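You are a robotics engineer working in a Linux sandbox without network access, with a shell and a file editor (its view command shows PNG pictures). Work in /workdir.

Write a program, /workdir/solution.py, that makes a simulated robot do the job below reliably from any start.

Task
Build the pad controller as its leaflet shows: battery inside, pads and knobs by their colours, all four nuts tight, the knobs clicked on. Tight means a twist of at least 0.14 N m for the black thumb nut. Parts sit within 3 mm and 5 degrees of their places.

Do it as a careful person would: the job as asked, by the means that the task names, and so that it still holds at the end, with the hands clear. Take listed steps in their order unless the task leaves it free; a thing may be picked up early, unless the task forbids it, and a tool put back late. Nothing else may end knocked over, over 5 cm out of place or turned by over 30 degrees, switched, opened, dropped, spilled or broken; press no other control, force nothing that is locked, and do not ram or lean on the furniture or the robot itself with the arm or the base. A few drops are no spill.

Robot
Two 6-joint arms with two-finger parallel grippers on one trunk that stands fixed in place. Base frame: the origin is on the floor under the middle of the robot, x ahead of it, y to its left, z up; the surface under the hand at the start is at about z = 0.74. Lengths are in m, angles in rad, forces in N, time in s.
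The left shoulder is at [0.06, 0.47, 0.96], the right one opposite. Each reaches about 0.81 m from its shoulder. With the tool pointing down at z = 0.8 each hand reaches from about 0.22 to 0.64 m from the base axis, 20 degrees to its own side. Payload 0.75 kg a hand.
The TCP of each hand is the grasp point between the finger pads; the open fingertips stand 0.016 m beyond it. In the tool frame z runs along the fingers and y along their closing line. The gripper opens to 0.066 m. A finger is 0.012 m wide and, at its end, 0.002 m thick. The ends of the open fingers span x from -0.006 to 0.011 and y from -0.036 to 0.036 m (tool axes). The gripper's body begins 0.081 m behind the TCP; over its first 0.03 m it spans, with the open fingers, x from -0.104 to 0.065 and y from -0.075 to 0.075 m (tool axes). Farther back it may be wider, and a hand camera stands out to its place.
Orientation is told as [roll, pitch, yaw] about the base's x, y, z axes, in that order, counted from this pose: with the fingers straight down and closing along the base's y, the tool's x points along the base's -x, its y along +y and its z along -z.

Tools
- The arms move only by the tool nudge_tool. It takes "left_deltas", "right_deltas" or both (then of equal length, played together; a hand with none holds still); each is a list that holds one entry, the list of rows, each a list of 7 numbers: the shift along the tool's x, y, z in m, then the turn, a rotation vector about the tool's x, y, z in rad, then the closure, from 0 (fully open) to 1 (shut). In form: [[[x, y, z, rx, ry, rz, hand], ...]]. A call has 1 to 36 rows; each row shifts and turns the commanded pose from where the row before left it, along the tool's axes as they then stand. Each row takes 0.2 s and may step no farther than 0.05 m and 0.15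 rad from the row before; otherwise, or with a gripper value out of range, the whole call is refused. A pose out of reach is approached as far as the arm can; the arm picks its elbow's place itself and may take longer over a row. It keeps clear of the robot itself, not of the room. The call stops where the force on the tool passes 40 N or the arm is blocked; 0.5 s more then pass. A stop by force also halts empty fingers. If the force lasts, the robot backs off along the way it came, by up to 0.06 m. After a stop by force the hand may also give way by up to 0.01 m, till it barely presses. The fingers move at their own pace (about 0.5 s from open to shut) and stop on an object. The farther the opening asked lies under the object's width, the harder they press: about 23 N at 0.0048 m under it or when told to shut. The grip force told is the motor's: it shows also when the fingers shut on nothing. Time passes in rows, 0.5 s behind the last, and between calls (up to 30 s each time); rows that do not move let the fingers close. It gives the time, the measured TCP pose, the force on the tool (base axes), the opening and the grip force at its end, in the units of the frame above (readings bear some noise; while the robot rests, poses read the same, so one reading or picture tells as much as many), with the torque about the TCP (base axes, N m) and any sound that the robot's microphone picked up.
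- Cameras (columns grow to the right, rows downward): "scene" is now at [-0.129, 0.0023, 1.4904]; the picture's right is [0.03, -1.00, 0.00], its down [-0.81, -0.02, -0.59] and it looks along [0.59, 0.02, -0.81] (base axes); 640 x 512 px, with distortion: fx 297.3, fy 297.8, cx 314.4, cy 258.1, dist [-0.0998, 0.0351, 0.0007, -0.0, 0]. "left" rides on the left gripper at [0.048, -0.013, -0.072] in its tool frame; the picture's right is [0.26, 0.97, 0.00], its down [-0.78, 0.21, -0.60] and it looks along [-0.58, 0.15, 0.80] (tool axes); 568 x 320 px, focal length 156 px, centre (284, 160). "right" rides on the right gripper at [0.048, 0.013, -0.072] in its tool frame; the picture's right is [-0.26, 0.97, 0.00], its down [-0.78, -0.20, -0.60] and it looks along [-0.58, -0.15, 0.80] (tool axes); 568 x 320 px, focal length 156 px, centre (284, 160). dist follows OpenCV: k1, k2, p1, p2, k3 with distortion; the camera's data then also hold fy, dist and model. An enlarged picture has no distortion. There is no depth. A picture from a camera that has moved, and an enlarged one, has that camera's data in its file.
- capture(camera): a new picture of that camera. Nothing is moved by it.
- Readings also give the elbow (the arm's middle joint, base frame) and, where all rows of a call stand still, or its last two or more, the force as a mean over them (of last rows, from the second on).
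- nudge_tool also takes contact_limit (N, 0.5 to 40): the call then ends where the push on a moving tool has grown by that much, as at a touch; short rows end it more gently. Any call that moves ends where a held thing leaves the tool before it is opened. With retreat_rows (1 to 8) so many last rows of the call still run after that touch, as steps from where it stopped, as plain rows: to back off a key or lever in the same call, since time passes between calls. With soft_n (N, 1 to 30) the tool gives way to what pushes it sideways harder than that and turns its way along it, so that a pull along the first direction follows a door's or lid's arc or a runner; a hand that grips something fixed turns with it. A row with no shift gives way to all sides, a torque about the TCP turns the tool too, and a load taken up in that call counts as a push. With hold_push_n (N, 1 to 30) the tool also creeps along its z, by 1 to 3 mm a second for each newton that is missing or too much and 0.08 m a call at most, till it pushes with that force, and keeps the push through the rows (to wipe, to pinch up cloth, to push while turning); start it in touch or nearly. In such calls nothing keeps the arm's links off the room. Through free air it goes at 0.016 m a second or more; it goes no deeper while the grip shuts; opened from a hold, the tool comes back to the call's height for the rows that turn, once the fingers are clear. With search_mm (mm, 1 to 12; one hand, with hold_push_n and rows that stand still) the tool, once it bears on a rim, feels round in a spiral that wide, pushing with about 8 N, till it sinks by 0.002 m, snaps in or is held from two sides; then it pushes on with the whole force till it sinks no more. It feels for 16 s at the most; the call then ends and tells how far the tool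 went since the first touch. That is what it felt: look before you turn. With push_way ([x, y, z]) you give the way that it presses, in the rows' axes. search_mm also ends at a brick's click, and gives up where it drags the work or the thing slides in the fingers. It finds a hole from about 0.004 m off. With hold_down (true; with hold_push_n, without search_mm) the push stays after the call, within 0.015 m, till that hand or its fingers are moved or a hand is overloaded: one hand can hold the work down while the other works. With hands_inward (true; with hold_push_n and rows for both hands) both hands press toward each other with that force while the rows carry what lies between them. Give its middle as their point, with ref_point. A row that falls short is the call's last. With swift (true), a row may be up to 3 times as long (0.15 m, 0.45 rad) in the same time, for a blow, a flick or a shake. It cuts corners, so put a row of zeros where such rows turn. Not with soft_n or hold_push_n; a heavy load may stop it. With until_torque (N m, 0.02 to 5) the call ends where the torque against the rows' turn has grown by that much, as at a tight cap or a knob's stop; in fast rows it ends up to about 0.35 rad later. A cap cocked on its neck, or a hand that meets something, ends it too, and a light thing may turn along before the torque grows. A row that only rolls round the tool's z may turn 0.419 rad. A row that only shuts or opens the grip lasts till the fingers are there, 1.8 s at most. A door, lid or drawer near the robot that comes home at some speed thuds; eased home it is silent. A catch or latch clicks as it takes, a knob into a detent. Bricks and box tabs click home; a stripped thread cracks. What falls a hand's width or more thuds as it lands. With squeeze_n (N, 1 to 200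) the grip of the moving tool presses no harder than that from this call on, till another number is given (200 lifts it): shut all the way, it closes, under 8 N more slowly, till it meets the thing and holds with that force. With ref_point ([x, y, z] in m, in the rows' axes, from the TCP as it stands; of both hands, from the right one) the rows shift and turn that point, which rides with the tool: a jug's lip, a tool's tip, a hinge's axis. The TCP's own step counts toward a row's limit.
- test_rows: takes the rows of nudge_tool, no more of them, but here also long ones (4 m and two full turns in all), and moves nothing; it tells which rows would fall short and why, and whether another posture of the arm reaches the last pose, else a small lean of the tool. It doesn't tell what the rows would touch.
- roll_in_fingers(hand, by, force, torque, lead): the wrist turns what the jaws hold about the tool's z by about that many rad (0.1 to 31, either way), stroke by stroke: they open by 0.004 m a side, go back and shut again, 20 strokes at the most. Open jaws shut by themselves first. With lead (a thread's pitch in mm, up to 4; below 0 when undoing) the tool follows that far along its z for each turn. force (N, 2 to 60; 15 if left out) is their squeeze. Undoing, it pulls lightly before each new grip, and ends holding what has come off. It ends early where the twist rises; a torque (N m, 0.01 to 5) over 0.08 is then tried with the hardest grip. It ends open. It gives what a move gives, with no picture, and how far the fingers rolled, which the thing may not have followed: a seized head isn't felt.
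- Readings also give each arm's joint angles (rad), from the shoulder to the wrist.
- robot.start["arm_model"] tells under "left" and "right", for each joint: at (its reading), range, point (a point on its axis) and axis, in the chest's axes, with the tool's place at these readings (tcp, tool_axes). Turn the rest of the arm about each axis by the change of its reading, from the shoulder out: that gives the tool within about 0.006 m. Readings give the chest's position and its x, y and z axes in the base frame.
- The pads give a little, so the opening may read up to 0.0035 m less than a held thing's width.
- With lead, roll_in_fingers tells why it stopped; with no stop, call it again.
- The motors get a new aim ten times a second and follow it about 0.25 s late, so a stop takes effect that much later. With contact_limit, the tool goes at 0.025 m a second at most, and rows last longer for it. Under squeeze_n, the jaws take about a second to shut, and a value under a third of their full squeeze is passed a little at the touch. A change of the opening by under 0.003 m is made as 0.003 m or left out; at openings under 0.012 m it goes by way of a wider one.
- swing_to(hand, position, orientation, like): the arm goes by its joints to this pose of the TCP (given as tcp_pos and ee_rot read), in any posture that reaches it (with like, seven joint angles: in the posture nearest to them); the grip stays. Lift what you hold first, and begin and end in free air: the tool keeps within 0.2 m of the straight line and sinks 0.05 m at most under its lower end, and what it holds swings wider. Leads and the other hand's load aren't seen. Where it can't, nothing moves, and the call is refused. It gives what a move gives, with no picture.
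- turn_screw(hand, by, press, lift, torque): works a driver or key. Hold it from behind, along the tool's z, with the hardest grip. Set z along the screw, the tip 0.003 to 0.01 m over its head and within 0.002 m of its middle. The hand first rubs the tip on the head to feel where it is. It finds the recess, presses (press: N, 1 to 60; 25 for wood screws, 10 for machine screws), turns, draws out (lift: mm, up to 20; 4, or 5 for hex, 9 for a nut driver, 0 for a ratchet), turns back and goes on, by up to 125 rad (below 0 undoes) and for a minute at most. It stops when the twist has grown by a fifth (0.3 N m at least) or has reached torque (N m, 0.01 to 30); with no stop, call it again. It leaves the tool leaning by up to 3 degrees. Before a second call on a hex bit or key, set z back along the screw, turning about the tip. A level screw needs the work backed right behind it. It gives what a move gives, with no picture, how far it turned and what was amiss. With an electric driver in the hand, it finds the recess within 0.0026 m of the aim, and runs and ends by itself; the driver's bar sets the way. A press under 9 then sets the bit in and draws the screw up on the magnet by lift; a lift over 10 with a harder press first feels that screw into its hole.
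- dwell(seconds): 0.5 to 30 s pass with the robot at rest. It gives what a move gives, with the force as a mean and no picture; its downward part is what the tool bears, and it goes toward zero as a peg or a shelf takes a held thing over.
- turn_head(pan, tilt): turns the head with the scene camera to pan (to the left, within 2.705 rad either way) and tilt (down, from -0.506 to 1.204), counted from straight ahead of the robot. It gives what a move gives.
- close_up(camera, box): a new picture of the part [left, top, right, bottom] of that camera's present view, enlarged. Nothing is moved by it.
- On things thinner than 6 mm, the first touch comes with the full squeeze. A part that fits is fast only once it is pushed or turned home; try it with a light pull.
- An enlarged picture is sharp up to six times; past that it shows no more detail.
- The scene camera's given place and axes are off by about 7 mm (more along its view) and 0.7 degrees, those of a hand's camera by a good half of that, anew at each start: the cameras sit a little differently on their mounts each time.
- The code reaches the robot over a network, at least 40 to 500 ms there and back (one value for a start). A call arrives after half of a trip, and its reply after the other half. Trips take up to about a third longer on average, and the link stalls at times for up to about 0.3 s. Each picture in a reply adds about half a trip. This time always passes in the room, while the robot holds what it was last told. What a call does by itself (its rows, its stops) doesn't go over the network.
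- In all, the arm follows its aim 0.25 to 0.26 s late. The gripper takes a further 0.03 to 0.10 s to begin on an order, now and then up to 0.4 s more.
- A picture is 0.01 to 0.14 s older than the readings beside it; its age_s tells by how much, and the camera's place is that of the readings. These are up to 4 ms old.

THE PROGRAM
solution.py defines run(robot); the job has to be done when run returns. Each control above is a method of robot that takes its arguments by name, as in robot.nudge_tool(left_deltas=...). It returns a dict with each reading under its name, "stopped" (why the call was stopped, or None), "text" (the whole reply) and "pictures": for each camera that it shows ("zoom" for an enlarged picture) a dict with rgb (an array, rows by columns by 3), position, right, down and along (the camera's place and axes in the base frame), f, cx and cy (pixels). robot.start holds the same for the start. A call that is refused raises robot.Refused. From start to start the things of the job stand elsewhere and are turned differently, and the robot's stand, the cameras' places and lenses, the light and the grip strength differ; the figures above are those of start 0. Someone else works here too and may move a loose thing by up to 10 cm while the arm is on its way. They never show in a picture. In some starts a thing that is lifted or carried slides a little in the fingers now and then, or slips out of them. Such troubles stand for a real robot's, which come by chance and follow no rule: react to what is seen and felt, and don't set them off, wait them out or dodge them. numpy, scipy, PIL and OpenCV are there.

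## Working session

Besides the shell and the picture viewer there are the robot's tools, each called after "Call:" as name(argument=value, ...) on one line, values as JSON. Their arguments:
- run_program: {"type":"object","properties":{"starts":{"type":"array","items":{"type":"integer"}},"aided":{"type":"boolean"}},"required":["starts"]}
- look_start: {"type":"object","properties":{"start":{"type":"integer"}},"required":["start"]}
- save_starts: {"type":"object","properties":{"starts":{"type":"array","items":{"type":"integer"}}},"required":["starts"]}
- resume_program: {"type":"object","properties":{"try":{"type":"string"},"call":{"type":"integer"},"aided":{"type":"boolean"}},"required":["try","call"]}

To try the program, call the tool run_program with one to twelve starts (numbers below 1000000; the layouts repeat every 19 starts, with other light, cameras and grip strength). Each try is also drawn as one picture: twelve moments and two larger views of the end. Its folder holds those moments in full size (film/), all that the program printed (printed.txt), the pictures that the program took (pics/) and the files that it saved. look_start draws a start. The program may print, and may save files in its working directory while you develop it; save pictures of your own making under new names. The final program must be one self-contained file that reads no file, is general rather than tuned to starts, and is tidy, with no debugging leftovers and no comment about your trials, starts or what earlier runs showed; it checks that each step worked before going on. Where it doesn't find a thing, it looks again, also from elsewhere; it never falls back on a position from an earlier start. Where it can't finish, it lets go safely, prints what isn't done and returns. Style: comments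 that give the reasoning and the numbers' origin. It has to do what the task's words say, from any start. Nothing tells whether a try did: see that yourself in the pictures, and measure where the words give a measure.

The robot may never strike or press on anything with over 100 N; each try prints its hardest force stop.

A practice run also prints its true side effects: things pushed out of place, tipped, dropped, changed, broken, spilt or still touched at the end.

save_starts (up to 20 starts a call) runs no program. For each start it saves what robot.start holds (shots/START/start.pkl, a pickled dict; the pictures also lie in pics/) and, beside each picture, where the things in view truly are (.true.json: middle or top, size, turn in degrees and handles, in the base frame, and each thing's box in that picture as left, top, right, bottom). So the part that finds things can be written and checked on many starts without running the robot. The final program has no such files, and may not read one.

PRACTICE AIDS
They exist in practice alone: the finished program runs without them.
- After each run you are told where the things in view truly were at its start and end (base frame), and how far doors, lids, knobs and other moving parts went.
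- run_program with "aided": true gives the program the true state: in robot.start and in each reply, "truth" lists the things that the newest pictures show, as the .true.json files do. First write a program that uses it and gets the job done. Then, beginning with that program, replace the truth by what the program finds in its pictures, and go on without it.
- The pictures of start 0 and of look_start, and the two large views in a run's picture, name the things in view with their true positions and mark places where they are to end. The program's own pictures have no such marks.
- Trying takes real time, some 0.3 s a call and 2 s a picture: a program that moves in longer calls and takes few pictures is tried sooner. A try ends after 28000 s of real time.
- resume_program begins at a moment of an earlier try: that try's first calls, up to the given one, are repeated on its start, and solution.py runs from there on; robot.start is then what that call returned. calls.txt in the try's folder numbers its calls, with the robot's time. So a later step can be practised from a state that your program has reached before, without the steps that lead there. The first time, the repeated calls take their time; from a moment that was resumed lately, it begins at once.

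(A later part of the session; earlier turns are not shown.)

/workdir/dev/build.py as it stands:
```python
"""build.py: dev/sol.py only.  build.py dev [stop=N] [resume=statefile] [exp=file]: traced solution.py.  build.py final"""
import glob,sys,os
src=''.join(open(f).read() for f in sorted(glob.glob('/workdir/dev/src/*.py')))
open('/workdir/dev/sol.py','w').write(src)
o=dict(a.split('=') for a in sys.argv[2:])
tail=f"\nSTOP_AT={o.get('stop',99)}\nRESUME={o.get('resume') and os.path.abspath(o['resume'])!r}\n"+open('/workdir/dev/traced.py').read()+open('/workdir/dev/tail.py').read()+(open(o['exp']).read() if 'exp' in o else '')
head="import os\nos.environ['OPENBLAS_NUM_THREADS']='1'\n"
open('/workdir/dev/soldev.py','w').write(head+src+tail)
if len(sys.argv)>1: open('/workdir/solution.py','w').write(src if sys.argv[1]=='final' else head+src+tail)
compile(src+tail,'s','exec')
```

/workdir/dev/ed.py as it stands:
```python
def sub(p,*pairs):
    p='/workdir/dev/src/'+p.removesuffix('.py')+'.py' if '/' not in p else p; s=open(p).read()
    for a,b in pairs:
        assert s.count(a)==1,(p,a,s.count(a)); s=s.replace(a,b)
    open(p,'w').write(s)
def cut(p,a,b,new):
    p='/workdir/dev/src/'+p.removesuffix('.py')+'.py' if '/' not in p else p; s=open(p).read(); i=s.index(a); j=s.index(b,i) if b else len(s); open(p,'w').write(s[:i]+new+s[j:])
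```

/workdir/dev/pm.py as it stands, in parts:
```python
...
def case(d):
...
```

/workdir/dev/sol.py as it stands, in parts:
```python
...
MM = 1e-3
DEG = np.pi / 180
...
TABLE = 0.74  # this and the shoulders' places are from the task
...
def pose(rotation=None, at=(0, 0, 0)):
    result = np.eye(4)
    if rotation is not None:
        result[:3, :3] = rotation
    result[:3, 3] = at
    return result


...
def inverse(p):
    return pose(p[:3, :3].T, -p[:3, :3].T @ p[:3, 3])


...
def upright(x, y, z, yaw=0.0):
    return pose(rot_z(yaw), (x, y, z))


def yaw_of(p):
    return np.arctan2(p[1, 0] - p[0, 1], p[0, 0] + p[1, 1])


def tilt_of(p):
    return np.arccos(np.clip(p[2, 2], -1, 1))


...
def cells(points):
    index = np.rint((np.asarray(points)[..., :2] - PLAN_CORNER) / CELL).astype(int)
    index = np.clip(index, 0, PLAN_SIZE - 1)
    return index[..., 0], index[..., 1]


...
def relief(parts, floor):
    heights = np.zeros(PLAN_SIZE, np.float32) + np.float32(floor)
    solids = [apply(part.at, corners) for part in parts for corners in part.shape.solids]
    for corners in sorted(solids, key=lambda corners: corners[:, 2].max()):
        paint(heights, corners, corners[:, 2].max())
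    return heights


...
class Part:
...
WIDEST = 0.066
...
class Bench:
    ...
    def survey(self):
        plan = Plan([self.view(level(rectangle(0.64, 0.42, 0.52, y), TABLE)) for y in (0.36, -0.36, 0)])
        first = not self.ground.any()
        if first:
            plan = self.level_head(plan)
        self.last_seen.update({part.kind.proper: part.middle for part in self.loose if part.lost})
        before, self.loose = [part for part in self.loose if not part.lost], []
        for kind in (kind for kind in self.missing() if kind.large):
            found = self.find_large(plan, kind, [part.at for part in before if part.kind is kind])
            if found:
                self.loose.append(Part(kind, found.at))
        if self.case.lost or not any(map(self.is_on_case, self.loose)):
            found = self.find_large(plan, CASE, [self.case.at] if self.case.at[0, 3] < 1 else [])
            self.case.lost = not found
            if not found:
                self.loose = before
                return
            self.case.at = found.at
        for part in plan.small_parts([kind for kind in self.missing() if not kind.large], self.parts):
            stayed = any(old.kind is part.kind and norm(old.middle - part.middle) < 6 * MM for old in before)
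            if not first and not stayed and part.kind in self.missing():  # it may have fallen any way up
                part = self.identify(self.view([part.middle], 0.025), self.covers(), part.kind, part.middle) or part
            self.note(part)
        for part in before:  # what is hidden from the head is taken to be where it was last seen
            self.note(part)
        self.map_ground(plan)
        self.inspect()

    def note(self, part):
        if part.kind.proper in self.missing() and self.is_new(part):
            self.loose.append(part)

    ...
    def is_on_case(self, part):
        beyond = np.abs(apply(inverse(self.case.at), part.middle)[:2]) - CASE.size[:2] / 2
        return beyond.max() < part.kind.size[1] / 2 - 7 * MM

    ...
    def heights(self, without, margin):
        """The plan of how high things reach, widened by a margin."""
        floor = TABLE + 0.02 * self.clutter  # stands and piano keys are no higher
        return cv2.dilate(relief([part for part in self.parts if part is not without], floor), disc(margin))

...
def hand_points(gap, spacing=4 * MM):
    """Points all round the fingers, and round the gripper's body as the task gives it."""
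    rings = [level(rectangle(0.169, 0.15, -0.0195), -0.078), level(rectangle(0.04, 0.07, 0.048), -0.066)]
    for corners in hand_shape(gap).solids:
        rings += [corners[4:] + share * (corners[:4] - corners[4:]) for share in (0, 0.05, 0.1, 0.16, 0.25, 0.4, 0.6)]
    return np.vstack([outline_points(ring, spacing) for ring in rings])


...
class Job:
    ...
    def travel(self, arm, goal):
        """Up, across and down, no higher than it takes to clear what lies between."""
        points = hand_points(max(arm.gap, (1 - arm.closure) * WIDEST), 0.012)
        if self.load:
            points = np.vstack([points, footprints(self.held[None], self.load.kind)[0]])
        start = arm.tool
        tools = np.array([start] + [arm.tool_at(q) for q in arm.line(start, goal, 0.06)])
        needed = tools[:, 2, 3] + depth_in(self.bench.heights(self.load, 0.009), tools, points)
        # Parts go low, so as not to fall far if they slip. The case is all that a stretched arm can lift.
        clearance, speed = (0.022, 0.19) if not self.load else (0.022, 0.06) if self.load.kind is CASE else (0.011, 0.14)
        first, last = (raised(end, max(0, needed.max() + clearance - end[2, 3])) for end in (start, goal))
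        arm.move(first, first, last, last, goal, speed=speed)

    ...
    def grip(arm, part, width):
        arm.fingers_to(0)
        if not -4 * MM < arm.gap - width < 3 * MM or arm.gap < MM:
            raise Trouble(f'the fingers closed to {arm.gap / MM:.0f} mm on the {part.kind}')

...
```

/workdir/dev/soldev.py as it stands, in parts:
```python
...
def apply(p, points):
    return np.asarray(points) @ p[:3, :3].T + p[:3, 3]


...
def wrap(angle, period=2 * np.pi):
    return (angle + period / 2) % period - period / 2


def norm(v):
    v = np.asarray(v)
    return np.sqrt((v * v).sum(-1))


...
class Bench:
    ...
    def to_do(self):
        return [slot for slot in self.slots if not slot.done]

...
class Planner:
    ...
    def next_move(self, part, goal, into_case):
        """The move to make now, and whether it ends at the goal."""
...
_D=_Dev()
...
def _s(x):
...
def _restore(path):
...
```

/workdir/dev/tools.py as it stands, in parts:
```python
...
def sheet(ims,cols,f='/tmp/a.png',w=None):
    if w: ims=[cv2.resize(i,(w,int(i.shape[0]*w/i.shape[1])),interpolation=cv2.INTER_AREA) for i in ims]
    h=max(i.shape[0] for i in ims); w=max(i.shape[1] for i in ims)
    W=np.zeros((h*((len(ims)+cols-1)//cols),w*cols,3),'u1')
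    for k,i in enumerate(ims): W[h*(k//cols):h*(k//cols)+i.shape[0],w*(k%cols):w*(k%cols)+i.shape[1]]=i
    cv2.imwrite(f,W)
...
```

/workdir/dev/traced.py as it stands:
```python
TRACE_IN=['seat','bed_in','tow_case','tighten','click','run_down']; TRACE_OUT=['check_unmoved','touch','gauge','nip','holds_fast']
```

```bash
cd /workdir && cat dev/src/60_arm.py
```

```text
# ---------------------------------------------------------------------------------------------
# An arm: where its tool truly is, how to get it somewhere despite soft joints, and its camera.
# ---------------------------------------------------------------------------------------------

# Links and joint ranges as robot.start['arm_model'] gives them; the upper arm is cranked.
UPPER_ARM, FOREARM, HAND, CRANK = 0.30585, 0.3, 0.1998, 0.19595
# The ranges are narrowed to leave room for corrections; a straight elbow could make none.
LOWEST = np.array([-1.9, -1.2, CRANK + 0.3, -1.4, 0.45, -2.85])
HIGHEST = np.array([1.9, 1.15, 2.8, 1.4, 2.1, 2.85])
STIFFNESS = np.array([200, 450, 400, 150, 110, 30])  # N m per rad, from pressing on the bench
DOWNWARD = np.diag([-1.0, 1, -1])
WIDEST = 0.066
TIP = np.array([4, 0, 16]) * MM  # the middle of the fingers' ends, which lies off the roll axis
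HEEL = np.array([-104, 0, -81]) * MM  # where the gripper's body stands out most
DECK_FRONT, DECK_TOP = 0.21, 0.83  # the trunk that the arms stand on, with the distance the robot keeps from it


class Trouble(Exception):
    """A step didn't go as planned. The job lets go, looks again and plans anew."""

    def __init__(self, what, weight=1):
        super().__init__(what)
        self.weight = weight  # more where trying again is less likely to help


def finger_shape(gap):
    """The fingers' last 40 mm, measured on the hand camera's pictures."""
    shape = Shape(0.8)
    for side in (-1, 1):
        shape.prism(rectangle(32.3, 15.6, 0.6, side * (gap / 2 / MM + 11.7)), -24, 16, 'black',
                    rectangle(10, 1.7, 4, side * (gap / 2 / MM + 0.8)), show='top side', crease=0.8)
    return shape


def hand_shape(gap):
    """The fingers at their full length, for what they hide."""
    shape = Shape()
    for side in (-1, 1):
        shape.prism(rectangle(52, 30, -2, side * (gap / 2 / MM + 21)), -59, 16,
                    top=rectangle(10, 1.7, 4, side * (gap / 2 / MM + 0.8)))
    return shape


class Arm:
    def __init__(self, robot, side):
        self.robot, self.side = robot, side
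        self.shoulder, self.sign = SHOULDERS[side], 1 if side == 'right' else -1
        self.camera = Camera(robot, side, robot.start)
        # Joint zeros, bending at shoulder and elbow, the arm's base as the head sees it, camera mount.
        self.errors = Estimate(np.concatenate([
            np.array([0.9, 0.7, 0.7, 2, 2, 2, 0.4, 0.4]) * DEG, np.sqrt(np.diag(spread([12, 12, 5], 0.15))),
            np.sqrt(np.diag(spread([3.5, 3.5, 7], 0.4)))]))
        self.closure = 0.0
        self.snaps = 0  # how many were heard
        self.read(robot.start)
        self.mount = inverse(self.forward(self.joints)) @ self.camera.start_pose
        self.aim = self.joints  # where the joints would be if nothing were in the way
        self.lean = np.zeros(6)  # -1 to 1: against which side of its friction each joint is driven
        self.command = self.command_for(self.aim)

    def read(self, reply):
        roll, pitch, yaw = reply[f'{self.side}_ee_rot']
        told = pose(rot_z(yaw) @ rot_y(pitch) @ rot_x(roll) @ DOWNWARD, reply[f'{self.side}_tcp_pos'])
        self.joints = self.backward(told)  # finer than the joint readings themselves
        self.gap = reply[f'{self.side}_finger_gap']
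        self.force = np.array(reply[f'{self.side}_contact_force'])
        self.torque = np.array(reply[f'{self.side}_torque'])
        self.snaps += 'snap' in str(reply.get('heard'))
        return reply

    def forward(self, q):
        waist = rot_z(self.sign * q[0])
        forearm = waist @ rot_y(q[1] + q[2])
        hand = forearm @ rot_z(self.sign * q[3]) @ rot_y(q[4]) @ rot_z(self.sign * q[5])
        return pose(hand, self.shoulder + UPPER_ARM * (waist @ rot_y(q[1] + CRANK))[:, 2]
                    + FOREARM * forearm[:, 2] + HAND * hand[:, 2])

    def backward(self, tools):
        """The elbow-up joints for any array of tool poses; out of reach, the elbow is all but straight."""
        along = tools[..., :3, 2]
        wrist = tools[..., :3, 3] - HAND * along - self.shoulder
        outward = unit(wrist * [1, 1, 0])
        cosine = (dot(wrist, wrist) - UPPER_ARM ** 2 - FOREARM ** 2) / (2 * UPPER_ARM * FOREARM)
        bend = np.arccos(np.clip(cosine, -1, 0.995))
        lift = (np.arctan2(dot(wrist, outward), wrist[..., 2])
                - np.arctan2(FOREARM * np.sin(bend), UPPER_ARM + FOREARM * np.cos(bend)))
        forearm = outward * np.sin(lift + bend)[..., None] + UP * np.cos(lift + bend)[..., None]
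        sideways = cross(UP, outward)
        return np.stack([
            self.sign * np.arctan2(outward[..., 1], outward[..., 0]), lift - CRANK, bend + CRANK,
            self.sign * np.arctan2(dot(along, sideways), dot(along, cross(sideways, forearm))),
            np.arccos(np.clip(dot(along, forearm), -1, 1)),
            self.sign * np.arctan2(dot(tools[..., :3, 1], forearm), -dot(tools[..., :3, 0], forearm))], -1)

    def misreading(self, q, errors):
        return errors[:6] + self.load(q) * [0, errors[6], errors[7], 0, 0, 0]

    @staticmethod
    def load(q):
        """The arm's own weight on shoulder and elbow, as shares of that at full stretch."""
        load = np.zeros_like(q)
        load[..., 2] = np.sin(q[..., 1] + q[..., 2])
        load[..., 1] = 0.52 * np.sin(q[..., 1] + CRANK) + 0.48 * load[..., 2]
        return load

    def base(self, errors):
        return moved(pose(at=self.shoulder), errors[8:14]) @ pose(at=-self.shoulder)

    def tool_at(self, q, errors=None):
        errors = self.errors.value if errors is None else errors
        return self.base(errors) @ self.forward(q + self.misreading(q, errors))

    def joints_for(self, tools):
        """The joint readings at which the tool truly has these poses."""
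        q = self.backward(inverse(self.base(self.errors.value)) @ tools)
        return q - self.misreading(q - self.misreading(q, self.errors.value), self.errors.value)

    def room(self, tools):
        """How far (rad) the joints stay inside their ranges; below zero a pose is out of reach.

        The gripper's distance from the deck counts as well, with 0.2 rad for a centimetre.
        """
        q = self.joints_for(tools)
        heel = tools[..., :3, :3] @ HEEL + tools[..., :3, 3]
        clear = np.maximum(heel[..., 0] - DECK_FRONT, heel[..., 2] - DECK_TOP)
        return np.minimum(np.minimum(q - LOWEST, HIGHEST - q).min(-1), 20 * clear)

    @property
    def tool(self):
        return self.tool_at(self.joints)

    @property
    def rolled(self):
        return self.sign * self.aim[5]

    def eye_in_hand(self, errors):
        return moved(self.mount, errors[14:])

    def eye(self, errors):
        return self.tool_at(self.joints, errors) @ self.eye_in_hand(errors)

    def view(self, points):
        return self.camera.view(self.eye(self.errors.value), points)

    @property
    def cover(self):
        return hand_shape(self.gap), self.tool, 0.7 * MM

    def command_for(self, q):
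        """The pose to ask for so that the joints come to rest at q.

        Each joint sags under the arm's weight and trails by its friction; both were measured by
        driving the joints to and fro.
        """
        load = self.load(q)
        sag = load * [0, 0.025, 0.0077, 0, 0, 0]
        friction = np.abs(load) * [0, 0.018, 0.0075, 0, 0, 0] + [0.0027, 0, 0, 0.0025, 0.0033, 0.0023]
        return self.forward(q - sag + self.lean * friction)

    def follow(self, path, learn=1.0):
        """Go through a list of joint readings, one each 0.2 s.

        The share `learn` of what the joints then fall short of is added to later moves. In touch
        with something that must be none, since it would only press harder.
        """
        rows = []
        for q in path:
            # A joint that isn't to move is left in the middle of its friction, where it stays put.
            self.lean, self.aim = np.clip(0.7 * self.lean + (q - self.aim) / 0.0008, -1, 1), q
            rows += self.rows_to_aim()
        self.send(rows)
        self.aim = self.aim + learn * (self.joints - self.aim)
        self.command = self.command_for(self.aim)

    def rows_to_aim(self):
        last, self.command = self.command, self.command_for(self.aim)
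        whole = twist_between(last, self.command)
        pieces = 1 + int(max(norm(whole[:3]) / 0.049, norm(whole[3:]) / 0.149))  # a row's limits
        stops = [moved(last, whole * k / pieces) for k in range(pieces + 1)]
        return [twist_between(a, b).tolist() for a, b in zip(stops, stops[1:])]

    def send(self, rows):
        for first in range(0, len(rows), 36):
            deltas = [[[*row, self.closure] for row in rows[first:first + 36]]]
            reply = self.read(self.robot.nudge_tool(**{f'{self.side}_deltas': deltas}))
            if reply['stopped']:  # the robot then takes the measured pose for its command
                self.aim, self.lean, self.command = self.joints, np.zeros(6), self.forward(self.joints)
                raise Trouble(f"the {self.side} arm {reply['stopped'].split(';')[0]}")

    def relax(self):
        """Stop pressing, and stay here."""
        self.aim, self.lean = self.joints, np.zeros(6)
        self.send(self.rows_to_aim())

    def roll(self, angle):
        """Turn the last joint alone, which may go faster than the others."""
        count = 1 + int(abs(angle) / 0.415)
        self.aim = self.aim + [0, 0, 0, 0, 0, self.sign * angle]
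        self.command = self.command @ upright(0, 0, 0, angle)
        self.send([[0, 0, 0, 0, 0, float(angle) / count]] * count)

    def push(self, force, touch):
        """Aim so far past the joints' readings at the touch that their springs press straight down with this force."""
        heights = np.array([apply(self.tool_at(touch + step), TIP)[2] for step in 1e-5 * np.eye(7, 6)])
        torques = -force * (heights[:6] - heights[6]) / 1e-5
        self.follow(np.linspace(self.aim, touch + torques / STIFFNESS, 4)[1:], learn=0)

    def line(self, a, b, speed=0.15):
        """Joints along a straight line between two tool poses, setting off and arriving gently."""
        qa, qb = self.joints_for(a), self.joints_for(b)
        count = 1 + int(max(norm(b[:3, 3] - a[:3, 3]) / (0.2 * speed), np.abs(qb - qa)[3:].max() / 0.1))
        share = np.arange(1, count + 1)[:, None] / count
        share = (share + share * share * (3 - 2 * share)) / 2
        tools = a + share[:, None] * (b - a)
        tools[:, :3, 2] = unit(tools[:, :3, 2])
        path = self.joints_for(tools)
        path[:, 5:] = qa[5] + share * (qb[5] - qa[5])  # the roll can't pass its stop
        return list(path)

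    def move(self, *goals, speed=0.15, learn=1.0):
        stops = [self.tool_at(self.aim), *goals]
        self.follow([q for a, b in zip(stops, goals) for q in self.line(a, b, speed)], learn)

    def settle(self, goal, tolerance, points=(TIP,), least=1):
        """Go to a pose and correct until the tool's `points` are there; height matters less.

        Each move lands some 0.7 mm off by chance, so the corrections are averaged.
        """
        for count in range(1, 8):
            self.move(goal, speed=0.06, learn=max(1 / count, 0.35) if least > 1 or count > 1 else 0.7)
            miss = norm((apply(self.tool, points) - apply(goal, points)) * [1, 1, 0.3]).max()
            if miss < tolerance and count >= least:
                break
        return miss

    def open_to(self, gap):
        """Takes effect with the next move."""
        self.closure = float(np.clip(1 - gap / WIDEST, 0, 1))

    def fingers_to(self, gap):
        self.open_to(gap)
        self.send([[0] * 6])

    def learn_fingers(self):
        """Find where the camera sits from where it sees the fingers.

        Their glossy inner faces can pass for background, so two openings have to agree.
        """
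        noise, fits = spread(0.1, 0.4), []
        doubt = self.errors.doubt(self.eye_in_hand, pose()) + 4 * noise
        for gap in (0.055, 0.03, 0.042):
            self.fingers_to(gap)
            view = self.camera.view(self.eye_in_hand(self.errors.value), level(rectangle(0.04, gap + 0.045), TIP[2]))
            found = fit(view, finger_shape(self.gap), pose(), doubt, budget=20000, tries=12)
            if found.support > 0.8:
                for other in fits:
                    if norm(apply(found.at, TIP) - apply(other.at, TIP)) < 0.9 * MM:
                        return all(self.errors.learn(self.eye_in_hand, pose(), one, noise) for one in (other, found))
                fits.append(found)
        return False

    def learn_joints(self, shape, at):
        """Find how the joints misread from how the camera sees a thing that the head has located."""
        view = self.view(apply(self.tool, WIDE_FRAME))
        noise = spread(0.6, 0.15)
        doubt = self.errors.doubt(self.eye, at) + 9 * noise
        found = fit(view, shape, at, doubt, [self.cover], 8000)
        for share in (0.25, 0.06):
            if found.support < 0.8:
                found = fit(view, shape, found.at, share * doubt, [self.cover], 8000)
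        return found.support > 0.6 and self.errors.learn(self.eye, at, found, noise)


WIDE_FRAME = np.array([[50, -100, 20], [50, 100, 20], [-60, 0, 16]]) * MM  # all but the fingers' roots
```

```bash
cd /workdir && cat dev/src/75_planning.py
```

```text
# ---------------------------------------------------------------------------------------------
# Planning. Pointing straight down, the hands don't reach the case where it stands, and they share
# only a small patch of the bench. So the case is first brought nearer, hands may lean, and a part
# that one hand can't take all the way is set down where the other can.
# ---------------------------------------------------------------------------------------------

UPRIGHT_REACH, LEANING_REACH = 0.586, 0.668  # from a shoulder, with the elbow still bent
PICK_SPARE, RELEASE_SPARE = 4.5 * MM, 2.2 * MM  # between each open finger and the part
LEANS = np.array([0, 10, -10, 20, -20, 28, -28, 36, -36]) * DEG
STEEPEST = 39 * DEG  # leaning any more, the gripper's body would touch the bench
SHADOW = pose(at=(0.03, 0, 0))  # so far behind the case, head and hands can't get at a part


class Grip:
    """A way to hold a part: the fingertips meet at `spot` (mm) and lean about their closing line."""

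    def __init__(self, spot, yaw, lean, width, cost):
        pinch = TIP - [0, 0, 4 * MM]
        self.tool = pose(rot_z(yaw * DEG) @ rot_y(lean) @ DOWNWARD, np.array(spot) * MM) @ pose(at=-pinch)
        self.tool[2, 3] += (4 * np.cos(lean) + 5 * abs(np.sin(lean)) - 4) * MM  # the tips' corners go no lower
        self.lean, self.width = lean, width * MM
        self.cost = cost + (lean / (30 * DEG)) ** 2


def grips_of(kind):
    """Places as (spot, yaw, width, cost); the cost grows with the lever that the weight gets."""
    if kind is CASE:
        places = [((x, side * 70.6, 22), 0, 2.8, abs(x) / 60) for side in (-1, 1) for x in (-50, -25, 0, 25, 50)]
        places += [((side * 98.6, y, 22), 90, 2.8, 0.8 + abs(y) / 60) for side in (-1, 1) for y in (-24, -12, 0, 12, 24)]
        places += [((x, y, 29), yaw, width, cost + 0.7) for (x, y, _), yaw, width, cost in places]
    elif kind is BOARD:
        places = [((x, 45, 6.6), 0, 12.3, abs(x) / 30) for x in (-29, 0, 29)] + [((0, 45, 6.6), 90, 12.3, 1.5)]
    elif kind is PLATE:
        places = [((x, -20, 1.3), 0, 15, 0.2) for x in (-18, 18)]
        places += [((x, 2, 1.3), 90, 7, abs(x) / 50) for x in (-36, 0, 36)]
    else:
        height = dict(battery=10, pad=9, nut=9, knob=7.5)[kind.name] if kind.proper is kind else kind.middle[2] / MM
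        places = [((0, 0, height), 0, kind.size[1] / MM, 0)]
    return [Grip(spot, yaw + more, lean, width, cost)
            for spot, yaw, width, cost in places for more in ((0, 180) if kind.turns == 1 else (0,)) for lean in LEANS]


def outline_points(outline, spacing):
    return np.vstack([np.linspace(a, b, 1 + int(norm(b - a) / spacing), endpoint=False)
                      for a, b in zip(outline, np.roll(outline, -1, 0))])


def hand_points(gap, spacing=4 * MM):
    """Points all round the fingers, and round the gripper's body as the task gives it."""
    rings = [level(rectangle(0.169, 0.15, -0.0195), -0.078), level(rectangle(0.04, 0.07, 0.048), -0.066)]
    for corners in hand_shape(gap).solids:
        rings += [corners[4:] + share * (corners[:4] - corners[4:]) for share in (0, 0.05, 0.1, 0.16, 0.25, 0.4, 0.6)]
    return np.vstack([outline_points(ring, spacing) for ring in rings])


def depth_in(heights, tools, points):
    """How deep the deepest of the points is in the things on the bench, for each tool pose."""
    spots = points @ np.swapaxes(tools[..., :3, :3], -1, -2) + tools[..., None, :3, 3]
    return (heights[cells(spots)] - spots[..., 2]).max(-1)


def footprints(poses, kind):
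    grid = np.array([[x, y, 0] for x in np.linspace(-0.5, 0.5, 3 + 10 * kind.large)
                     for y in np.linspace(-0.5, 0.5, 3 + 6 * kind.large)]) * kind.size
    return grid @ np.swapaxes(poses[:, :3, :3], 1, 2) + poses[:, None, :3, 3]


def in_the_way(poses, part):
    """Whether a small part lies where a large one at these poses would be, or the fingers round it."""
    local = (part.middle - poses[..., None, :3, 3]) @ poses[..., :3, :3]
    beyond = norm(np.maximum(np.abs(local[..., 0, :2]) - CASE.size[:2] / 2, 0))
    return beyond < norm(part.kind.size[:2]) / 2 + 0.014


class Move:
    """One hand takes a part, whose pose counts as `start`, and puts it at `goal`."""

    def __init__(self, cost, arm, grip, start, goal):
        self.cost, self.arm, self.grip, self.start, self.goal = cost, arm, grip, start, goal


class Planner:
    def __init__(self, bench, arms):
        self.bench, self.arms = bench, arms

    @staticmethod
    def strain(arm, kind, grips, at, heights=None, spare=0.0):
        """The cost of holding a part at `at`, by (..., variant, grip); infinite where it can't be."""
        tools = (at[..., None, :, :] @ kind.variants)[..., None, :, :] @ np.array([grip.tool for grip in grips])
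        room = np.minimum(arm.room(tools), arm.room(raised(tools, 0.045)) + 0.03)
        steep = tools[..., 2, 2] < -np.cos(STEEPEST)
        cost = np.where((room > 0) & steep, ramp(room, 0.3, 0) ** 2 + [grip.cost / 2 for grip in grips], np.inf)
        if kind is CASE:  # from some 0.93 of its full load on, the shoulder can't lift the case as well
            cost += 6 * ramp(arm.load(arm.joints_for(tools))[..., 1], 0.85, 0.94) ** 2
        if heights is not None:
            for k, grip in enumerate(grips):
                depth = depth_in(heights, tools[:, k], hand_points(grip.width + 2 * spare))
                cost[:, k] += np.where(depth > 0, 3 + depth / MM, 0)
            # The camera should be on the side where there is more of a large thing to see.
            cost -= 2 * dot(tools[..., :3, 0], at[:3, 3] - tools[..., :3, 3]) * kind.large
        return cost, tools

    def ends(self, arm, part, grips, goal, into_case):
        heights = self.bench.heights(None if part.kind is CASE else part, 1.5 * MM)  # the case's studs are in the way
        first, first_tools = self.strain(arm, part.kind, grips, part.at, heights, PICK_SPARE)
        last, last_tools = self.strain(arm, part.kind, grips, goal, heights if into_case and part.kind is not PLATE else None,
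                                       RELEASE_SPARE)
        if into_case:
            last += 0.5 - 5 * dot(last_tools[..., :3, 0], self.bench.case.at[:3, 3] - goal[:3, 3])
            if part.kind.round:  # nuts are turned and knobs pushed along the fingers
                last[:, [grip.lean != 0 for grip in grips]] = np.inf
        return first, last, arm.joints_for(first_tools)[..., 5], arm.joints_for(last_tools)[..., 5]

    def direct(self, part, goal, into_case):
        """The best way to take a part to its goal in one go, or None."""
        grips, moves = grips_of(part.kind), []
        for arm in self.arms:
            first, last, first_roll, last_roll = self.ends(arm, part, grips, goal, into_case)
            cost = first[:, None] + last + 0.05 * np.abs(first_roll[:, None] - last_roll)
            i, j, k = np.unravel_index(cost.argmin(), cost.shape)
            variants = part.kind.variants
            moves.append(Move(cost[i, j, k], arm, grips[k], part.at @ variants[i], goal @ variants[j]))
        best = min(moves, key=lambda move: move.cost)
        return best if np.isfinite(best.cost) else None

    def crowding(self, *places):
        """How many small parts are in the way of a large one at any of the places, for arrays of these."""
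        places = np.array(np.broadcast_arrays(*places))
        return sum((in_the_way(places, part).any(0) for part in self.bench.loose if not part.kind.large),
                   np.zeros(places.shape[1:-2]))

    def free_poses(self, part, reserved=()):
        """Poses on the bench at which the part has room, and how much more room than it needs.

        Small parts don't count against a large one. Nothing is put where the case would hide it.
        """
        free = np.uint8(self.bench.ground)
        for other in self.bench.loose:
            if other is not part and (other.kind.large or not part.kind.large):
                paint(free, other.corners, 0)
        for at in [*reserved] + [self.bench.case.at, SHADOW @ self.bench.case.at] * (part.kind is not CASE):
            paint(free, framed(apply(at, CASE.corners), 0.008 * (not part.kind.large)), 0)
        clearance = cv2.distanceTransform(free, cv2.DIST_L2, 3) * CELL
        step = 0.025 if part.kind.large else 0.02
        poses = np.array([upright(x, y, TABLE, yaw) for x in np.arange(0.3, 0.62, step)  # nearer, the trunk is in the way
                          for y in np.arange(-0.54, 0.54, step) for yaw in np.arange(0, 360 / part.kind.turns, 30) * DEG])
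        spare = clearance[cells(footprints(poses, part.kind))].min(-1) - (0.006 if part.kind.large else 0.014)
        return poses[spare > 0], spare[spare > 0]

    def by_way_of(self, part, goal, into_case, reserved=()):
        """The best move to a free place from which one more move gets the part to its goal."""
        poses, spare = self.free_poses(part, reserved)
        grips = grips_of(part.kind)
        there, onward = np.full((2, len(poses)), np.inf)
        for arm in self.arms:
            first, last = (cost.min(0) for cost in self.ends(arm, part, grips, goal, into_case)[:2])
            for k in np.flatnonzero(np.isfinite(np.minimum(first, last))):
                cost = self.strain(arm, part.kind, grips[k:k + 1], poses)[0].min((1, 2), initial=np.inf)
                there, onward = np.minimum(there, first[k] + cost), np.minimum(onward, cost + last[k])
        way = norm(poses[:, :3, 3] - part.at[:3, 3]) + norm(poses[:, :3, 3] - goal[:3, 3])
        cost = there + onward + way + 0.7 * ramp(spare, 0.022, 0)
        if part.kind.large:
            cost += self.crowding(poses, goal, SHADOW @ goal) - self.crowding(goal, SHADOW @ goal)
        if not np.isfinite(cost).any():
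            return None
        move = self.direct(part, poses[cost.argmin()], False)
        move.cost = cost.min()
        return move

    def next_move(self, part, goal, into_case):
        """The move to make now, and whether it ends at the goal."""
        direct = self.direct(part, goal, into_case)
        if direct and direct.cost < 3.5:
            return direct, True
        detour = self.by_way_of(part, goal, into_case)
        if not direct and not detour:
            raise Trouble(f'no hand can get the {part.kind} to its place')
        if direct and (not detour or direct.cost < detour.cost + 1.5):
            return direct, True
        return detour, False

    def under_fingers(self, part, move):
        """The small parts on which the fingers would come down."""
        tool, points = move.start @ move.grip.tool, hand_points(move.grip.width + 2 * PICK_SPARE)
        return [other for other in self.bench.loose if other is not part and not other.kind.large
                and depth_in(relief([other], 0), tool, points) > 3 * MM]

    def place_for_load(self, arm, part, held):
        """Where to put down a part that is in the hand: where it came from, or as near there as is free."""
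        under = self.bench.heights(part, 3 * MM)[cells(footprints(part.origin[None], part.kind))]
        if arm.room(part.origin @ inverse(held)) > -0.1 and (part.kind.large or under.max() < TABLE + MM):
            return part.origin
        poses = self.free_poses(part)[0]
        poses = poses[part.kind.large * self.crowding(poses) == 0]
        poses = (poses[:, None] @ part.kind.variants).reshape(-1, 4, 4)
        poses = poses[arm.room(poses @ inverse(held)) > 0.1]
        return min(poses, key=lambda at: norm(twist_between(part.origin, at) * [1, 1, 1, 0, 0, 0.02]),
                   default=part.origin)

    def tipping_place(self, part):
        """A pose on the bench from which a toppled part falls on its next face."""
        poses, spare = self.free_poses(part)
        poses, grips = poses @ part.kind.tipped, grips_of(part.kind)
        heights, best = self.bench.heights(part, 5 * MM), (np.inf, None)
        for arm, stretch in zip(self.arms, self.stretch(part.middle)):
            for grip in (grip for grip in grips if abs(grip.lean) == LEANS.max()):
                tools = poses @ grip.tool
                cost = 10 * stretch + 3 * norm(poses[:, :3, 3] - part.middle) + 2 * ramp(spare, 0.04, 0)
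                able = np.flatnonzero((arm.room(tools) > 0.2) & (tools[:, 2, 2] < -np.cos(STEEPEST)))
                for k in able[np.argsort(cost[able])]:
                    if depth_in(heights, tools[k], hand_points(WIDEST)) < 0:
                        best = min(best, (cost[k], poses[k]), key=lambda option: option[0])
                        break
        if best[1] is None:
            raise Trouble(f'there is no room to stand the {part.kind} up')
        return best[1]

    def stretch(self, points):
        """How far points are from each shoulder, over the ground."""
        return np.array([norm((points - apply(arm.base(arm.errors.value), arm.shoulder))[..., :2]) for arm in self.arms])

    def awkwardness(self, poses, leeway=0.0):
        """For poses of the case, roughly how many hand-overs the rest of the job would take."""
        cost = np.zeros(len(poses))
        for slot in self.bench.to_do:
            spot = slot.at[:3, 3] + [0, 0.045 * (slot.kind is BOARD), 0]
            over = self.stretch(poses[:, :3, :3] @ spot + poses[:, :3, 3])
            over -= UPRIGHT_REACH if slot.kind.round else LEANING_REACH - 0.03 * slot.kind.large
            cost += np.where(over.min(0) > leeway, np.inf, 1.5 * ramp(over.min(0), -0.04, 0) ** 4)
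            places = [part.middle for part in self.bench.loose if part.kind.name == slot.kind.name]
            if places:
                nearer = self.stretch(np.mean(places, 0)).argmin()
                cost += (4 if slot.kind.large else 0.6) * ramp(over[nearer], -0.04, 0.01)
        return cost

    def working_place(self):
        """Where to put the case so that every step is in reach and little has to be cleared."""
        case = self.bench.case
        clearance = cv2.distanceTransform(np.uint8(self.bench.ground), cv2.DIST_L2, 3) * CELL
        spots = np.array([upright(x, y, TABLE) for x in np.arange(0.335, 0.54, 0.005) for y in np.arange(-0.24, 0.2, 0.01)])
        shortlist = []
        for yaw in np.arange(0, 360, 10) * DEG:
            poses = spots @ upright(0, 0, 0, yaw)
            spare = clearance[cells(footprints(poses, CASE))].min(-1)
            cost = (self.awkwardness(poses) + np.where(spare > 0.002, 2 * ramp(spare, 0.03, 0) ** 2, np.inf)
                    + 0.8 * self.crowding(poses, SHADOW @ poses) + 0.3 * abs(wrap(yaw - yaw_of(case.at)))
                    + 3 * norm(poses[:, :3, 3] - case.at[:3, 3]))
            shortlist += [(cost[k], poses[k]) for k in np.argsort(cost)[:100] if np.isfinite(cost[k])]
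        if not shortlist:
            raise Trouble('there is no room for the case within reach')
        cost, poses = map(np.array, zip(*shortlist))
        for part in (part for part in self.bench.parts if part.kind.large):
            goals = poses @ next((slot.at for slot in self.bench.slots if slot.kind is part.kind), pose())
            # A detour costs most for the plate, which is hard to take off the bare bench.
            grips, carry = grips_of(part.kind), {CASE: 5, BOARD: 7, PLATE: 14}[part.kind]
            for arm in self.arms:
                for grip, first in zip(grips, self.strain(arm, part.kind, grips, part.at)[0][0]):
                    if np.isfinite(first):
                        carry = np.minimum(carry, first + self.strain(arm, part.kind, [grip], goals)[0].ravel())
            cost += carry
        return poses[cost.argmin()]
```

```bash
cd /workdir && cp -r dev/src dev/src_bak10 && cat > /tmp/e.py <<'EOF'
import sys; sys.path.insert(0,'dev')
from ed import *
sub('75_planning',
('''def depth_in(heights, tools, points):
    """How deep the deepest of the points is in the things on the bench, for each tool pose."""
    spots = points @ np.swapaxes(tools[..., :3, :3], -1, -2) + tools[..., None, :3, 3]
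    return (heights[cells(spots)] - spots[..., 2]).max(-1)
''','''def depths_in(heights, tools, points):
    """How far under the tops of the things on the bench the points are, for each tool pose."""
    spots = points @ np.swapaxes(tools[..., :3, :3], -1, -2) + tools[..., None, :3, 3]
    return heights[cells(spots)] - spots[..., 2]
'''),
('''                depth = depth_in(heights, tools[:, k], hand_points(grip.width + 2 * spare))
                cost[:, k] += np.where(depth > 0, 3 + depth / MM, 0)
''','''                depths = depths_in(heights, tools[:, k], hand_points(grip.width + 2 * spare)) / MM
                # A fingertip that grazes a wall is as deep as a hand on top of it, but with fewer points.
                clash = np.minimum(depths.max(-1), 15) + 0.3 * (depths > 5).sum(-1)
                cost[:, k] += np.where(clash > 0, 3 + clash, 0)
'''),
('and depth_in(relief([other], 0), tool, points) > 3 * MM]','and depths_in(relief([other], 0), tool, points).max() > 3 * MM]'),
('if depth_in(heights, tools[k], hand_points(WIDEST)) < 0:','if depths_in(heights, tools[k], hand_points(WIDEST)).max() < 0:'))
sub('80_job',('depth_in(self.bench.heights(self.load, 0.009), tools, points)','depths_in(self.bench.heights(self.load, 0.009), tools, points).max(-1)'))
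sub('70_bench',
('''                self.loose.append(Part(kind, found.at))
        if self.case.lost or not any''','''                self.loose.append(Part(kind, found.at))
                self.find_case_under(self.loose[-1])
        if self.case.lost or not any'''),
('''    def note(self, part):''','''    def find_case_under(self, sheet):
        """A sheet lies level at about its seat's height only with the studs through it, so it shows where they are."""
        under = sheet.at @ inverse(next(slot.at for slot in self.slots if slot.kind is sheet.kind))
        if -4 * MM < under[2, 3] - TABLE < 9 * MM and tilt_of(under) < 4 * DEG and self.is_on_case(sheet):
            self.case.at, self.case.lost = upright(*under[:2, 3], TABLE, yaw_of(under)), False

    def note(self, part):'''))
EOF
python /tmp/e.py && grep -n "depth_in" dev/src/* dev/*.py | grep -v "sol.py\|soldev\|final_" | head; python dev/build.py; ls runs/037_start123/state_* runs/037_start124/state_* runs/037_start122/state_* | tr '\n' ' ' | sed 's/runs.037_start//g'; cat dev/tail.py
```

```text
122/state_0060_slot0.pkl 122/state_0113_slot0.pkl 122/state_0298_slot1.pkl 122/state_0340_slot2.pkl 122/state_0383_slot3.pkl 122/state_0421_slot3.pkl 122/state_0531_slot4.pkl 122/state_0558_slot5.pkl 122/state_0588_slot6.pkl 122/state_0616_slot7.pkl 122/state_0643_slot8.pkl 122/state_0677_slot9.pkl 122/state_0721_slot10.pkl 122/state_0771_slot2.pkl 123/state_0060_slot0.pkl 123/state_0263_slot1.pkl 123/state_0306_slot2.pkl 123/state_0333_slot3.pkl 123/state_0359_slot4.pkl 123/state_0384_slot5.pkl 123/state_0410_slot6.pkl 123/state_0438_slot7.pkl 123/state_0466_slot8.pkl 123/state_0496_slot9.pkl 123/state_0531_slot10.pkl 123/state_0565_slot11.pkl 123/state_0707_slot12.pkl 123/state_0748_slot12.pkl 123/state_0919_slot13.pkl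 123/state_1094_slot14.pkl 123/state_1235_slot15.pkl 123/state_1282_slot16.pkl 123/state_1325_slot17.pkl 123/state_1375_slot18.pkl 123/state_1421_slot19.pkl 123/state_1433_slot19.pkl 123/state_1445_slot19.pkl 123/state_1460_slot19.pkl 124/state_0059_slot0.pkl 124/state_0243_slot1.pkl 124/state_0287_slot2.pkl 124/state_0316_slot3.pkl 124/state_0343_slot4.pkl 124/state_0371_slot5.pkl 124/state_0411_slot6.pkl 124/state_0451_slot6.pkl 124/state_0478_slot7.pkl 124/state_0508_slot8.pkl 124/state_0554_slot9.pkl 124/state_0586_slot10.pkl 124/state_0653_slot11.pkl 124/state_0798_slot12.pkl 124/state_0937_slot13.pkl 124/state_1069_slot14.pkl 124/state_1081_slot14.pkl 124/state_1093_slot14.pkl 124/state_1252_slot15.pkl 124/state_1264_slot15.pkl 124/state_1276_slot15.pkl 124/state_1287_slot15.pkl 124/state_1300_slot15.pkl 124/state_1366_slot16.pkl 124/state_1427_slot17.pkl 124/state_1513_slot18.pkl 124/state_1561_slot19.pkl 

# ======================= development only: tracing and resuming =======================
import pickle, time, os, sys, traceback, io
cv2.setNumThreads(1)
np.set_printoptions(precision=1, suppress=True, linewidth=220)
class _Dev: n=0; pic=0; depth=0; truth=None; t=0
_D=_Dev()
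def _log(*a):
    print(f'{_D.n:4d} {_D.t:6.0f}','  '*_D.depth+' '.join(str(x) for x in a),file=_D.txt,flush=True)
def _p(T): return f'({T[0,3]*1e3:.1f} {T[1,3]*1e3:.1f} {T[2,3]*1e3-740:.1f} y{yaw_of(T if T[2,2]>0 else T[:3,:3]@DOWNWARD)/DEG:.1f} t{min(tilt_of(T),np.pi-tilt_of(T))/DEG:.1f})'
def _s(x):
    if isinstance(x,np.ndarray): return _p(x) if x.shape==(4,4) else f'arr{x.shape}'
    if isinstance(x,Part): return f'{_kn(x.kind)}{_p(x.at)}'
    if isinstance(x,Arm): return x.side
    if isinstance(x,Slot): return f'slot {x.kind} {x.at[:2,3]*1e3}'
    if isinstance(x,Fit): return f'fit{_p(x.at)} s{x.support:.2f}'
    if isinstance(x,Move): return f'move {x.arm.side} c{x.cost:.1f} lean{x.grip.lean/DEG:.0f} at{apply(x.grip.tool,TIP)*1e3} gy{yaw_of(x.grip.tool[:3,:3]@DOWNWARD)/DEG:.0f} ->{_p(x.goal)}'
    if isinstance(x,(float,np.floating)): return f'{x*1e3:.2f}'
    if isinstance(x,tuple): return ' '.join(map(_s,x))
    if isinstance(x,(Kind,bool,np.bool_,str,int)) or x is None: return str(x)
    return '.'
class _Rec:
    def __init__(s,robot): s._r=robot; s.start=robot.start; s.Refused=robot.Refused; s._f=open('log.pkl','wb')
    def __getattr__(s,name):
        f=getattr(s._r,name)
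        def g(**kw):
            t=time.time(); _D.n+=1
            r=f(**kw); _D.t=r.get('time',_D.t)
            q={k:v for k,v in r.items() if k!='pictures'}
            q['pictures']={c:{k:v for k,v in p.items() if k!='rgb'} for c,p in r.get('pictures',{}).items()}
            if q['pictures']: _D.pic+=1; _D.truth=r.get('truth'); _D.cam=kw.get('camera')
            pickle.dump((_D.n,name,kw,q,time.time()-t),s._f); s._f.flush()
            odd={k:v for k,v in q.items() if k not in _D.keys and k!='truth' and 'allow a turn' not in k and 'mean' not in k and not k.startswith('stop')}
            if r.get('stopped') or (odd and not q['pictures']): _log('!!',name,r.get('stopped'),odd)
            return r
        return g
def _trace(cls,name,extra=None,enter=False):
    if not hasattr(cls,name): return
    f=getattr(cls,name)
    def g(self,*a,**k):
        args=' '.join(_s(x) for x in a)
        if enter: _log('>',name,args); _D.depth+=1
        n=_D.n; c=time.process_time()
        try: r=f(self,*a,**k)
        except Trouble as t:
            if not hasattr(t,'told'): t.told=1; _log('TROUBLE',name,t)
            raise
        finally: _D.depth-=enter
        c=time.process_time()-c
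        if not enter or extra: _log(name,'' if enter else args,'=',_s(r),extra(self,*a) if extra else '',f'[{_D.n-n} calls]' if _D.n-n>1 else '',f'[{c:.1f} cpu]' if c>1 else '')
        return r
    setattr(cls,name,g)
def _true(part):
    if not _D.truth: return ''
    c=[t for t in _D.truth if t['name'].endswith(part.kind.name) and norm(t['centre']-part.middle)<0.05]
    if not c: return ''
    t=min(c,key=lambda t:norm(t['centre']-part.middle)); return f"true-est {(t['centre']-part.middle)*1e3} y{t['yaw']} t{t['tilt']}"
def _held(s,a,*r):
    h=s.held; return f'held tip-in-part {apply(inverse(h),TIP)*1e3} up-in-tool {np.arcsin(h[:2,2])/DEG} gap {a.gap*1e3:.1f} {_true(s.load)}' if s.load else ''
_fit=fit
def fit(view,shape,guess,covariance,covers=(),*a,**k):
    r=_fit(view,shape,guess,covariance,covers,*a,**k)
    fr=sys._getframe(1); who=fr.f_code.co_qualname
    if 'try_small' not in who and 'identify' not in who:
        o=Outline(view,shape,r.at,covers,700)
        pickle.dump((view.pic,who,r.support,o.pixels.astype('f4'),view.at,guess,covariance,r.at),_D.fits); _D.fits.flush()
        _log(f'  fit#{view.pic} {who.split(".")[-1]} s{r.support:.2f} L{r.length*1e3:.0f} d{twist_between(guess,r.at)/np.r_[[MM]*3,[DEG]*3]}')
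    return r
_vi=View.__init__
def _vinit(s,*a): _vi(s,*a); s.pic=_D.pic
View.__init__=_vinit
for _n in 'calibrate pick set_down mount put_aside hunt let_go look_round'.split()+TRACE_IN: _trace(Job,_n,enter=True)
for _n in TRACE_OUT: _trace(Job,_n)
_trace(Job,'sight',lambda s,a,p,*r:_p(p.at)+' '+_true(p)); _trace(Job,'sight_load',_held)
_lo=Job.lower; Job.lower=lambda s,*a:_lo(*a) if _lo.__code__.co_varnames[0]!='self' else _lo(s,*a)
_trace(Job,'lower',lambda s,a,*r:f'F{a.force} tool{_p(a.tool)}'); _trace(Job,'is_seated',lambda s,a,p,*r:_p(p.at)+' '+_true(p))
_trace(Arm,'push',lambda s,*a:f'F{s.force} tool{_p(s.tool)}'); _trace(Arm,'roll',lambda s,*a:f'Tz {s.torque[2]:.2f} gap {s.gap*1e3:.1f} tool{_p(s.tool)}'); _trace(Arm,'settle'); _trace(Arm,'fingers_to',lambda s,*a:f'gap {s.gap*1e3:.1f} tool{_p(s.tool)}')
_trace(Arm,'learn_fingers'); _trace(Arm,'learn_joints')
for _n in ('next_move','working_place','by_way_of'): _trace(Planner,_n)
_trace(Bench,'survey',lambda s,*a:'; '.join(_s(p) for p in s.parts),enter=True)
def _kn(k): return str(k) if k.proper is k else f'{k}/{k.size[2]*1e3:.0f}'
_KINDS={_kn(k):k for k in [CASE,BOARD,PLATE,BATTERY,NUT,*PADS.values(),*KNOBS.values(),*TOPPLED]}
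_trace(Bench,'identify')
class _P(pickle.Pickler):
    def persistent_id(s,o):
        if isinstance(o,_Rec): return 'robot'
        if isinstance(o,Kind): return 'k:'+_kn(o)
        if isinstance(o,Shape): return 's:'+next((n for n,k in _KINDS.items() if k.shape is o),'case')
        if isinstance(o,type) and globals().get(o.__name__) is o: return 'c:'+o.__name__
class _U(pickle.Unpickler):
    def persistent_load(s,i): return _D.robot if i=='robot' else _KINDS[i[2:]] if i[0]=='k' else _KINDS[i[2:]].shape if i[0]=='s' else globals()[i[2:]]
def _restore(path):
    job=Job.__new__(Job); job.__dict__.update(_U(open(path,'rb')).load())
    old=job.bench.slots; job.bench.slots=leaflet()
    for a,b in zip(old,job.bench.slots):
        b.__dict__.update({k:v for k,v in a.__dict__.items() if k in('filled','done')})
        if b.filled is not None: b.filled=b.at; b.done=b.done or not b.kind.round
    for arm in job.arms: arm.__dict__.setdefault('snaps',0); arm.__dict__.setdefault('command',arm.command_for(arm.aim))
    for p in job.bench.parts: p.__dict__.setdefault('origin',p.at)
    job.bench.__dict__.setdefault('last_seen',{})
    s=job.bench.slots[0]; d=s.done; job.bench.fill(s,s.filled); s.done=d; return job
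class _Stop(Exception): pass
_step=Job.step
def _saving_step(self):
    k=self.bench.slots.index(self.bench.to_do[0]) if self.bench.to_do else 20; _log('STEP',k,self.bench.to_do and _s(self.bench.to_do[0]))
    with open(f'state_{_D.n:04d}_slot{k}.pkl','wb') as f: _P(f).dump(self.__dict__)
    if k>=STOP_AT: raise _Stop()
    return _step(self)
Job.step=_saving_step
_run=run
def run(robot):
    _D.txt=open('trace.txt','w'); _D.fits=open('fits.pkl','wb'); _D.keys=set(robot.start); _D.robot=robot=_Rec(robot); t=time.time()
    try:
        if RESUME:
            _D.n=int(os.path.basename(RESUME).split('_')[1]); job=_restore(RESUME)
            (globals().get('experiment') or Job.build)(job)
        else: _run(robot)
    except _Stop: pass
    except Exception: _log(traceback.format_exc()); print(traceback.format_exc()[-700:])
    print(f'calls {_D.n} pics {_D.pic} real {time.time()-t:.0f} cpu {time.process_time():.0f}')
```

```bash
cd /workdir && cat > /tmp/e.py <<'EOF'
import sys; sys.path.insert(0,'dev')
from ed import *
sub('70_bench',
('''        if -4 * MM < under[2, 3] - TABLE < 9 * MM and tilt_of(under) < 4 * DEG and self.is_on_case(sheet):
''','''        square = tilt_of(under) < 4 * DEG and abs(wrap(yaw_of(under) - yaw_of(self.case.at))) < 20 * DEG
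        if square and -4 * MM < under[2, 3] - TABLE < 9 * MM and self.is_on_case(sheet):
'''))
EOF
python /tmp/e.py; python dev/build.py; cat > /tmp/t.py <<'EOF'
import sys; sys.path.insert(0,'dev')
import soldev as S
from soldev import *
S._D.txt=sys.stdout; S._D.robot=None
for f in ['123/state_1421_slot19','123/state_1433_slot19','123/state_1445_slot19','124/state_1252_slot15','124/state_1264_slot15','124/state_1276_slot15','124/state_1287_slot15']:
    job=S._restore('runs/037_start'+f+'.pkl')
    slot=job.bench.to_do[0]
    part=min((p for p in job.bench.loose if p.kind is slot.kind),key=lambda p:norm(p.middle-job.bench.case.middle))
    print(apply(inverse(job.bench.case.at),part.middle)*1e3)
    S._D.txt=open('/dev/null','w')
    m,last=job.planner.next_move(part,job.bench.case.at@slot.at,True)
    print('   ',S._s(m),last,'closing dir in case',(inverse(job.bench.case.at)@m.start@m.grip.tool)[:3,1].round(2),'z',(inverse(job.bench.case.at)@m.start@m.grip.tool)[:3,2].round(2))
EOF
python /tmp/t.py
```

```text
[106.2 -53.9   7.8]
    move left c25.3 lean20 at[-1.4  0.   5.2] gy0 ->(380.0 160.0 0.0 y60.0 t0.0) False closing dir in case [-0.1  1.  -0. ] z [-0.3 -0.  -0.9]
[106.9 -55.5   6.7]
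    move left c24.1 lean20 at[-1.4  0.   5.2] gy0 ->(380.0 160.0 0.0 y60.0 t0.0) False closing dir in case [-0.1  1.  -0. ] z [-0.3 -0.  -0.9]
[107.2 -55.3   6.8]
    move left c23.5 lean20 at[-1.4  0.   5.2] gy0 ->(380.0 160.0 0.0 y60.0 t0.0) False closing dir in case [-0.1  1.  -0. ] z [-0.3 -0.  -0.9]
[-109.4   57.3    7.1]
    move left c22.7 lean10 at[-0.7  0.   4.4] gy0 ->(380.0 180.0 0.0 y60.0 t0.0) False closing dir in case [ 0.1 -1.   0. ] z [ 0.2  0.  -1. ]
[-109.5   57.6    6.5]
    move left c23.2 lean28 at[-1.9  0.   5.8] gy0 ->(380.0 180.0 0.0 y60.0 t0.0) False closing dir in case [-0.4 -0.9 -0. ] z [ 0.4 -0.2 -0.9]
[-109.6   57.3    6.9]
    move left c21.2 lean10 at[-0.7  0.   4.4] gy0 ->(380.0 180.0 0.0 y60.0 t0.0) False closing dir in case [ 0.1 -1.   0. ] z [ 0.2  0.  -1. ]
[-109.7   57.3    6.8]
    move left c21.2 lean10 at[-0.7  0.   4.4] gy0 ->(380.0 180.0 0.0 y60.0 t0.0) False closing dir in case [ 0.1 -1.   0. ] z [ 0.2  0.  -1. ]
```

```bash
cd /workdir && python dev/build.py dev resume=runs/037_start123/state_1421_slot19.pkl && grep -n "^RESUME" solution.py
```

```text
2325:RESUME='/workdir/runs/037_start123/state_1421_slot19.pkl'
```

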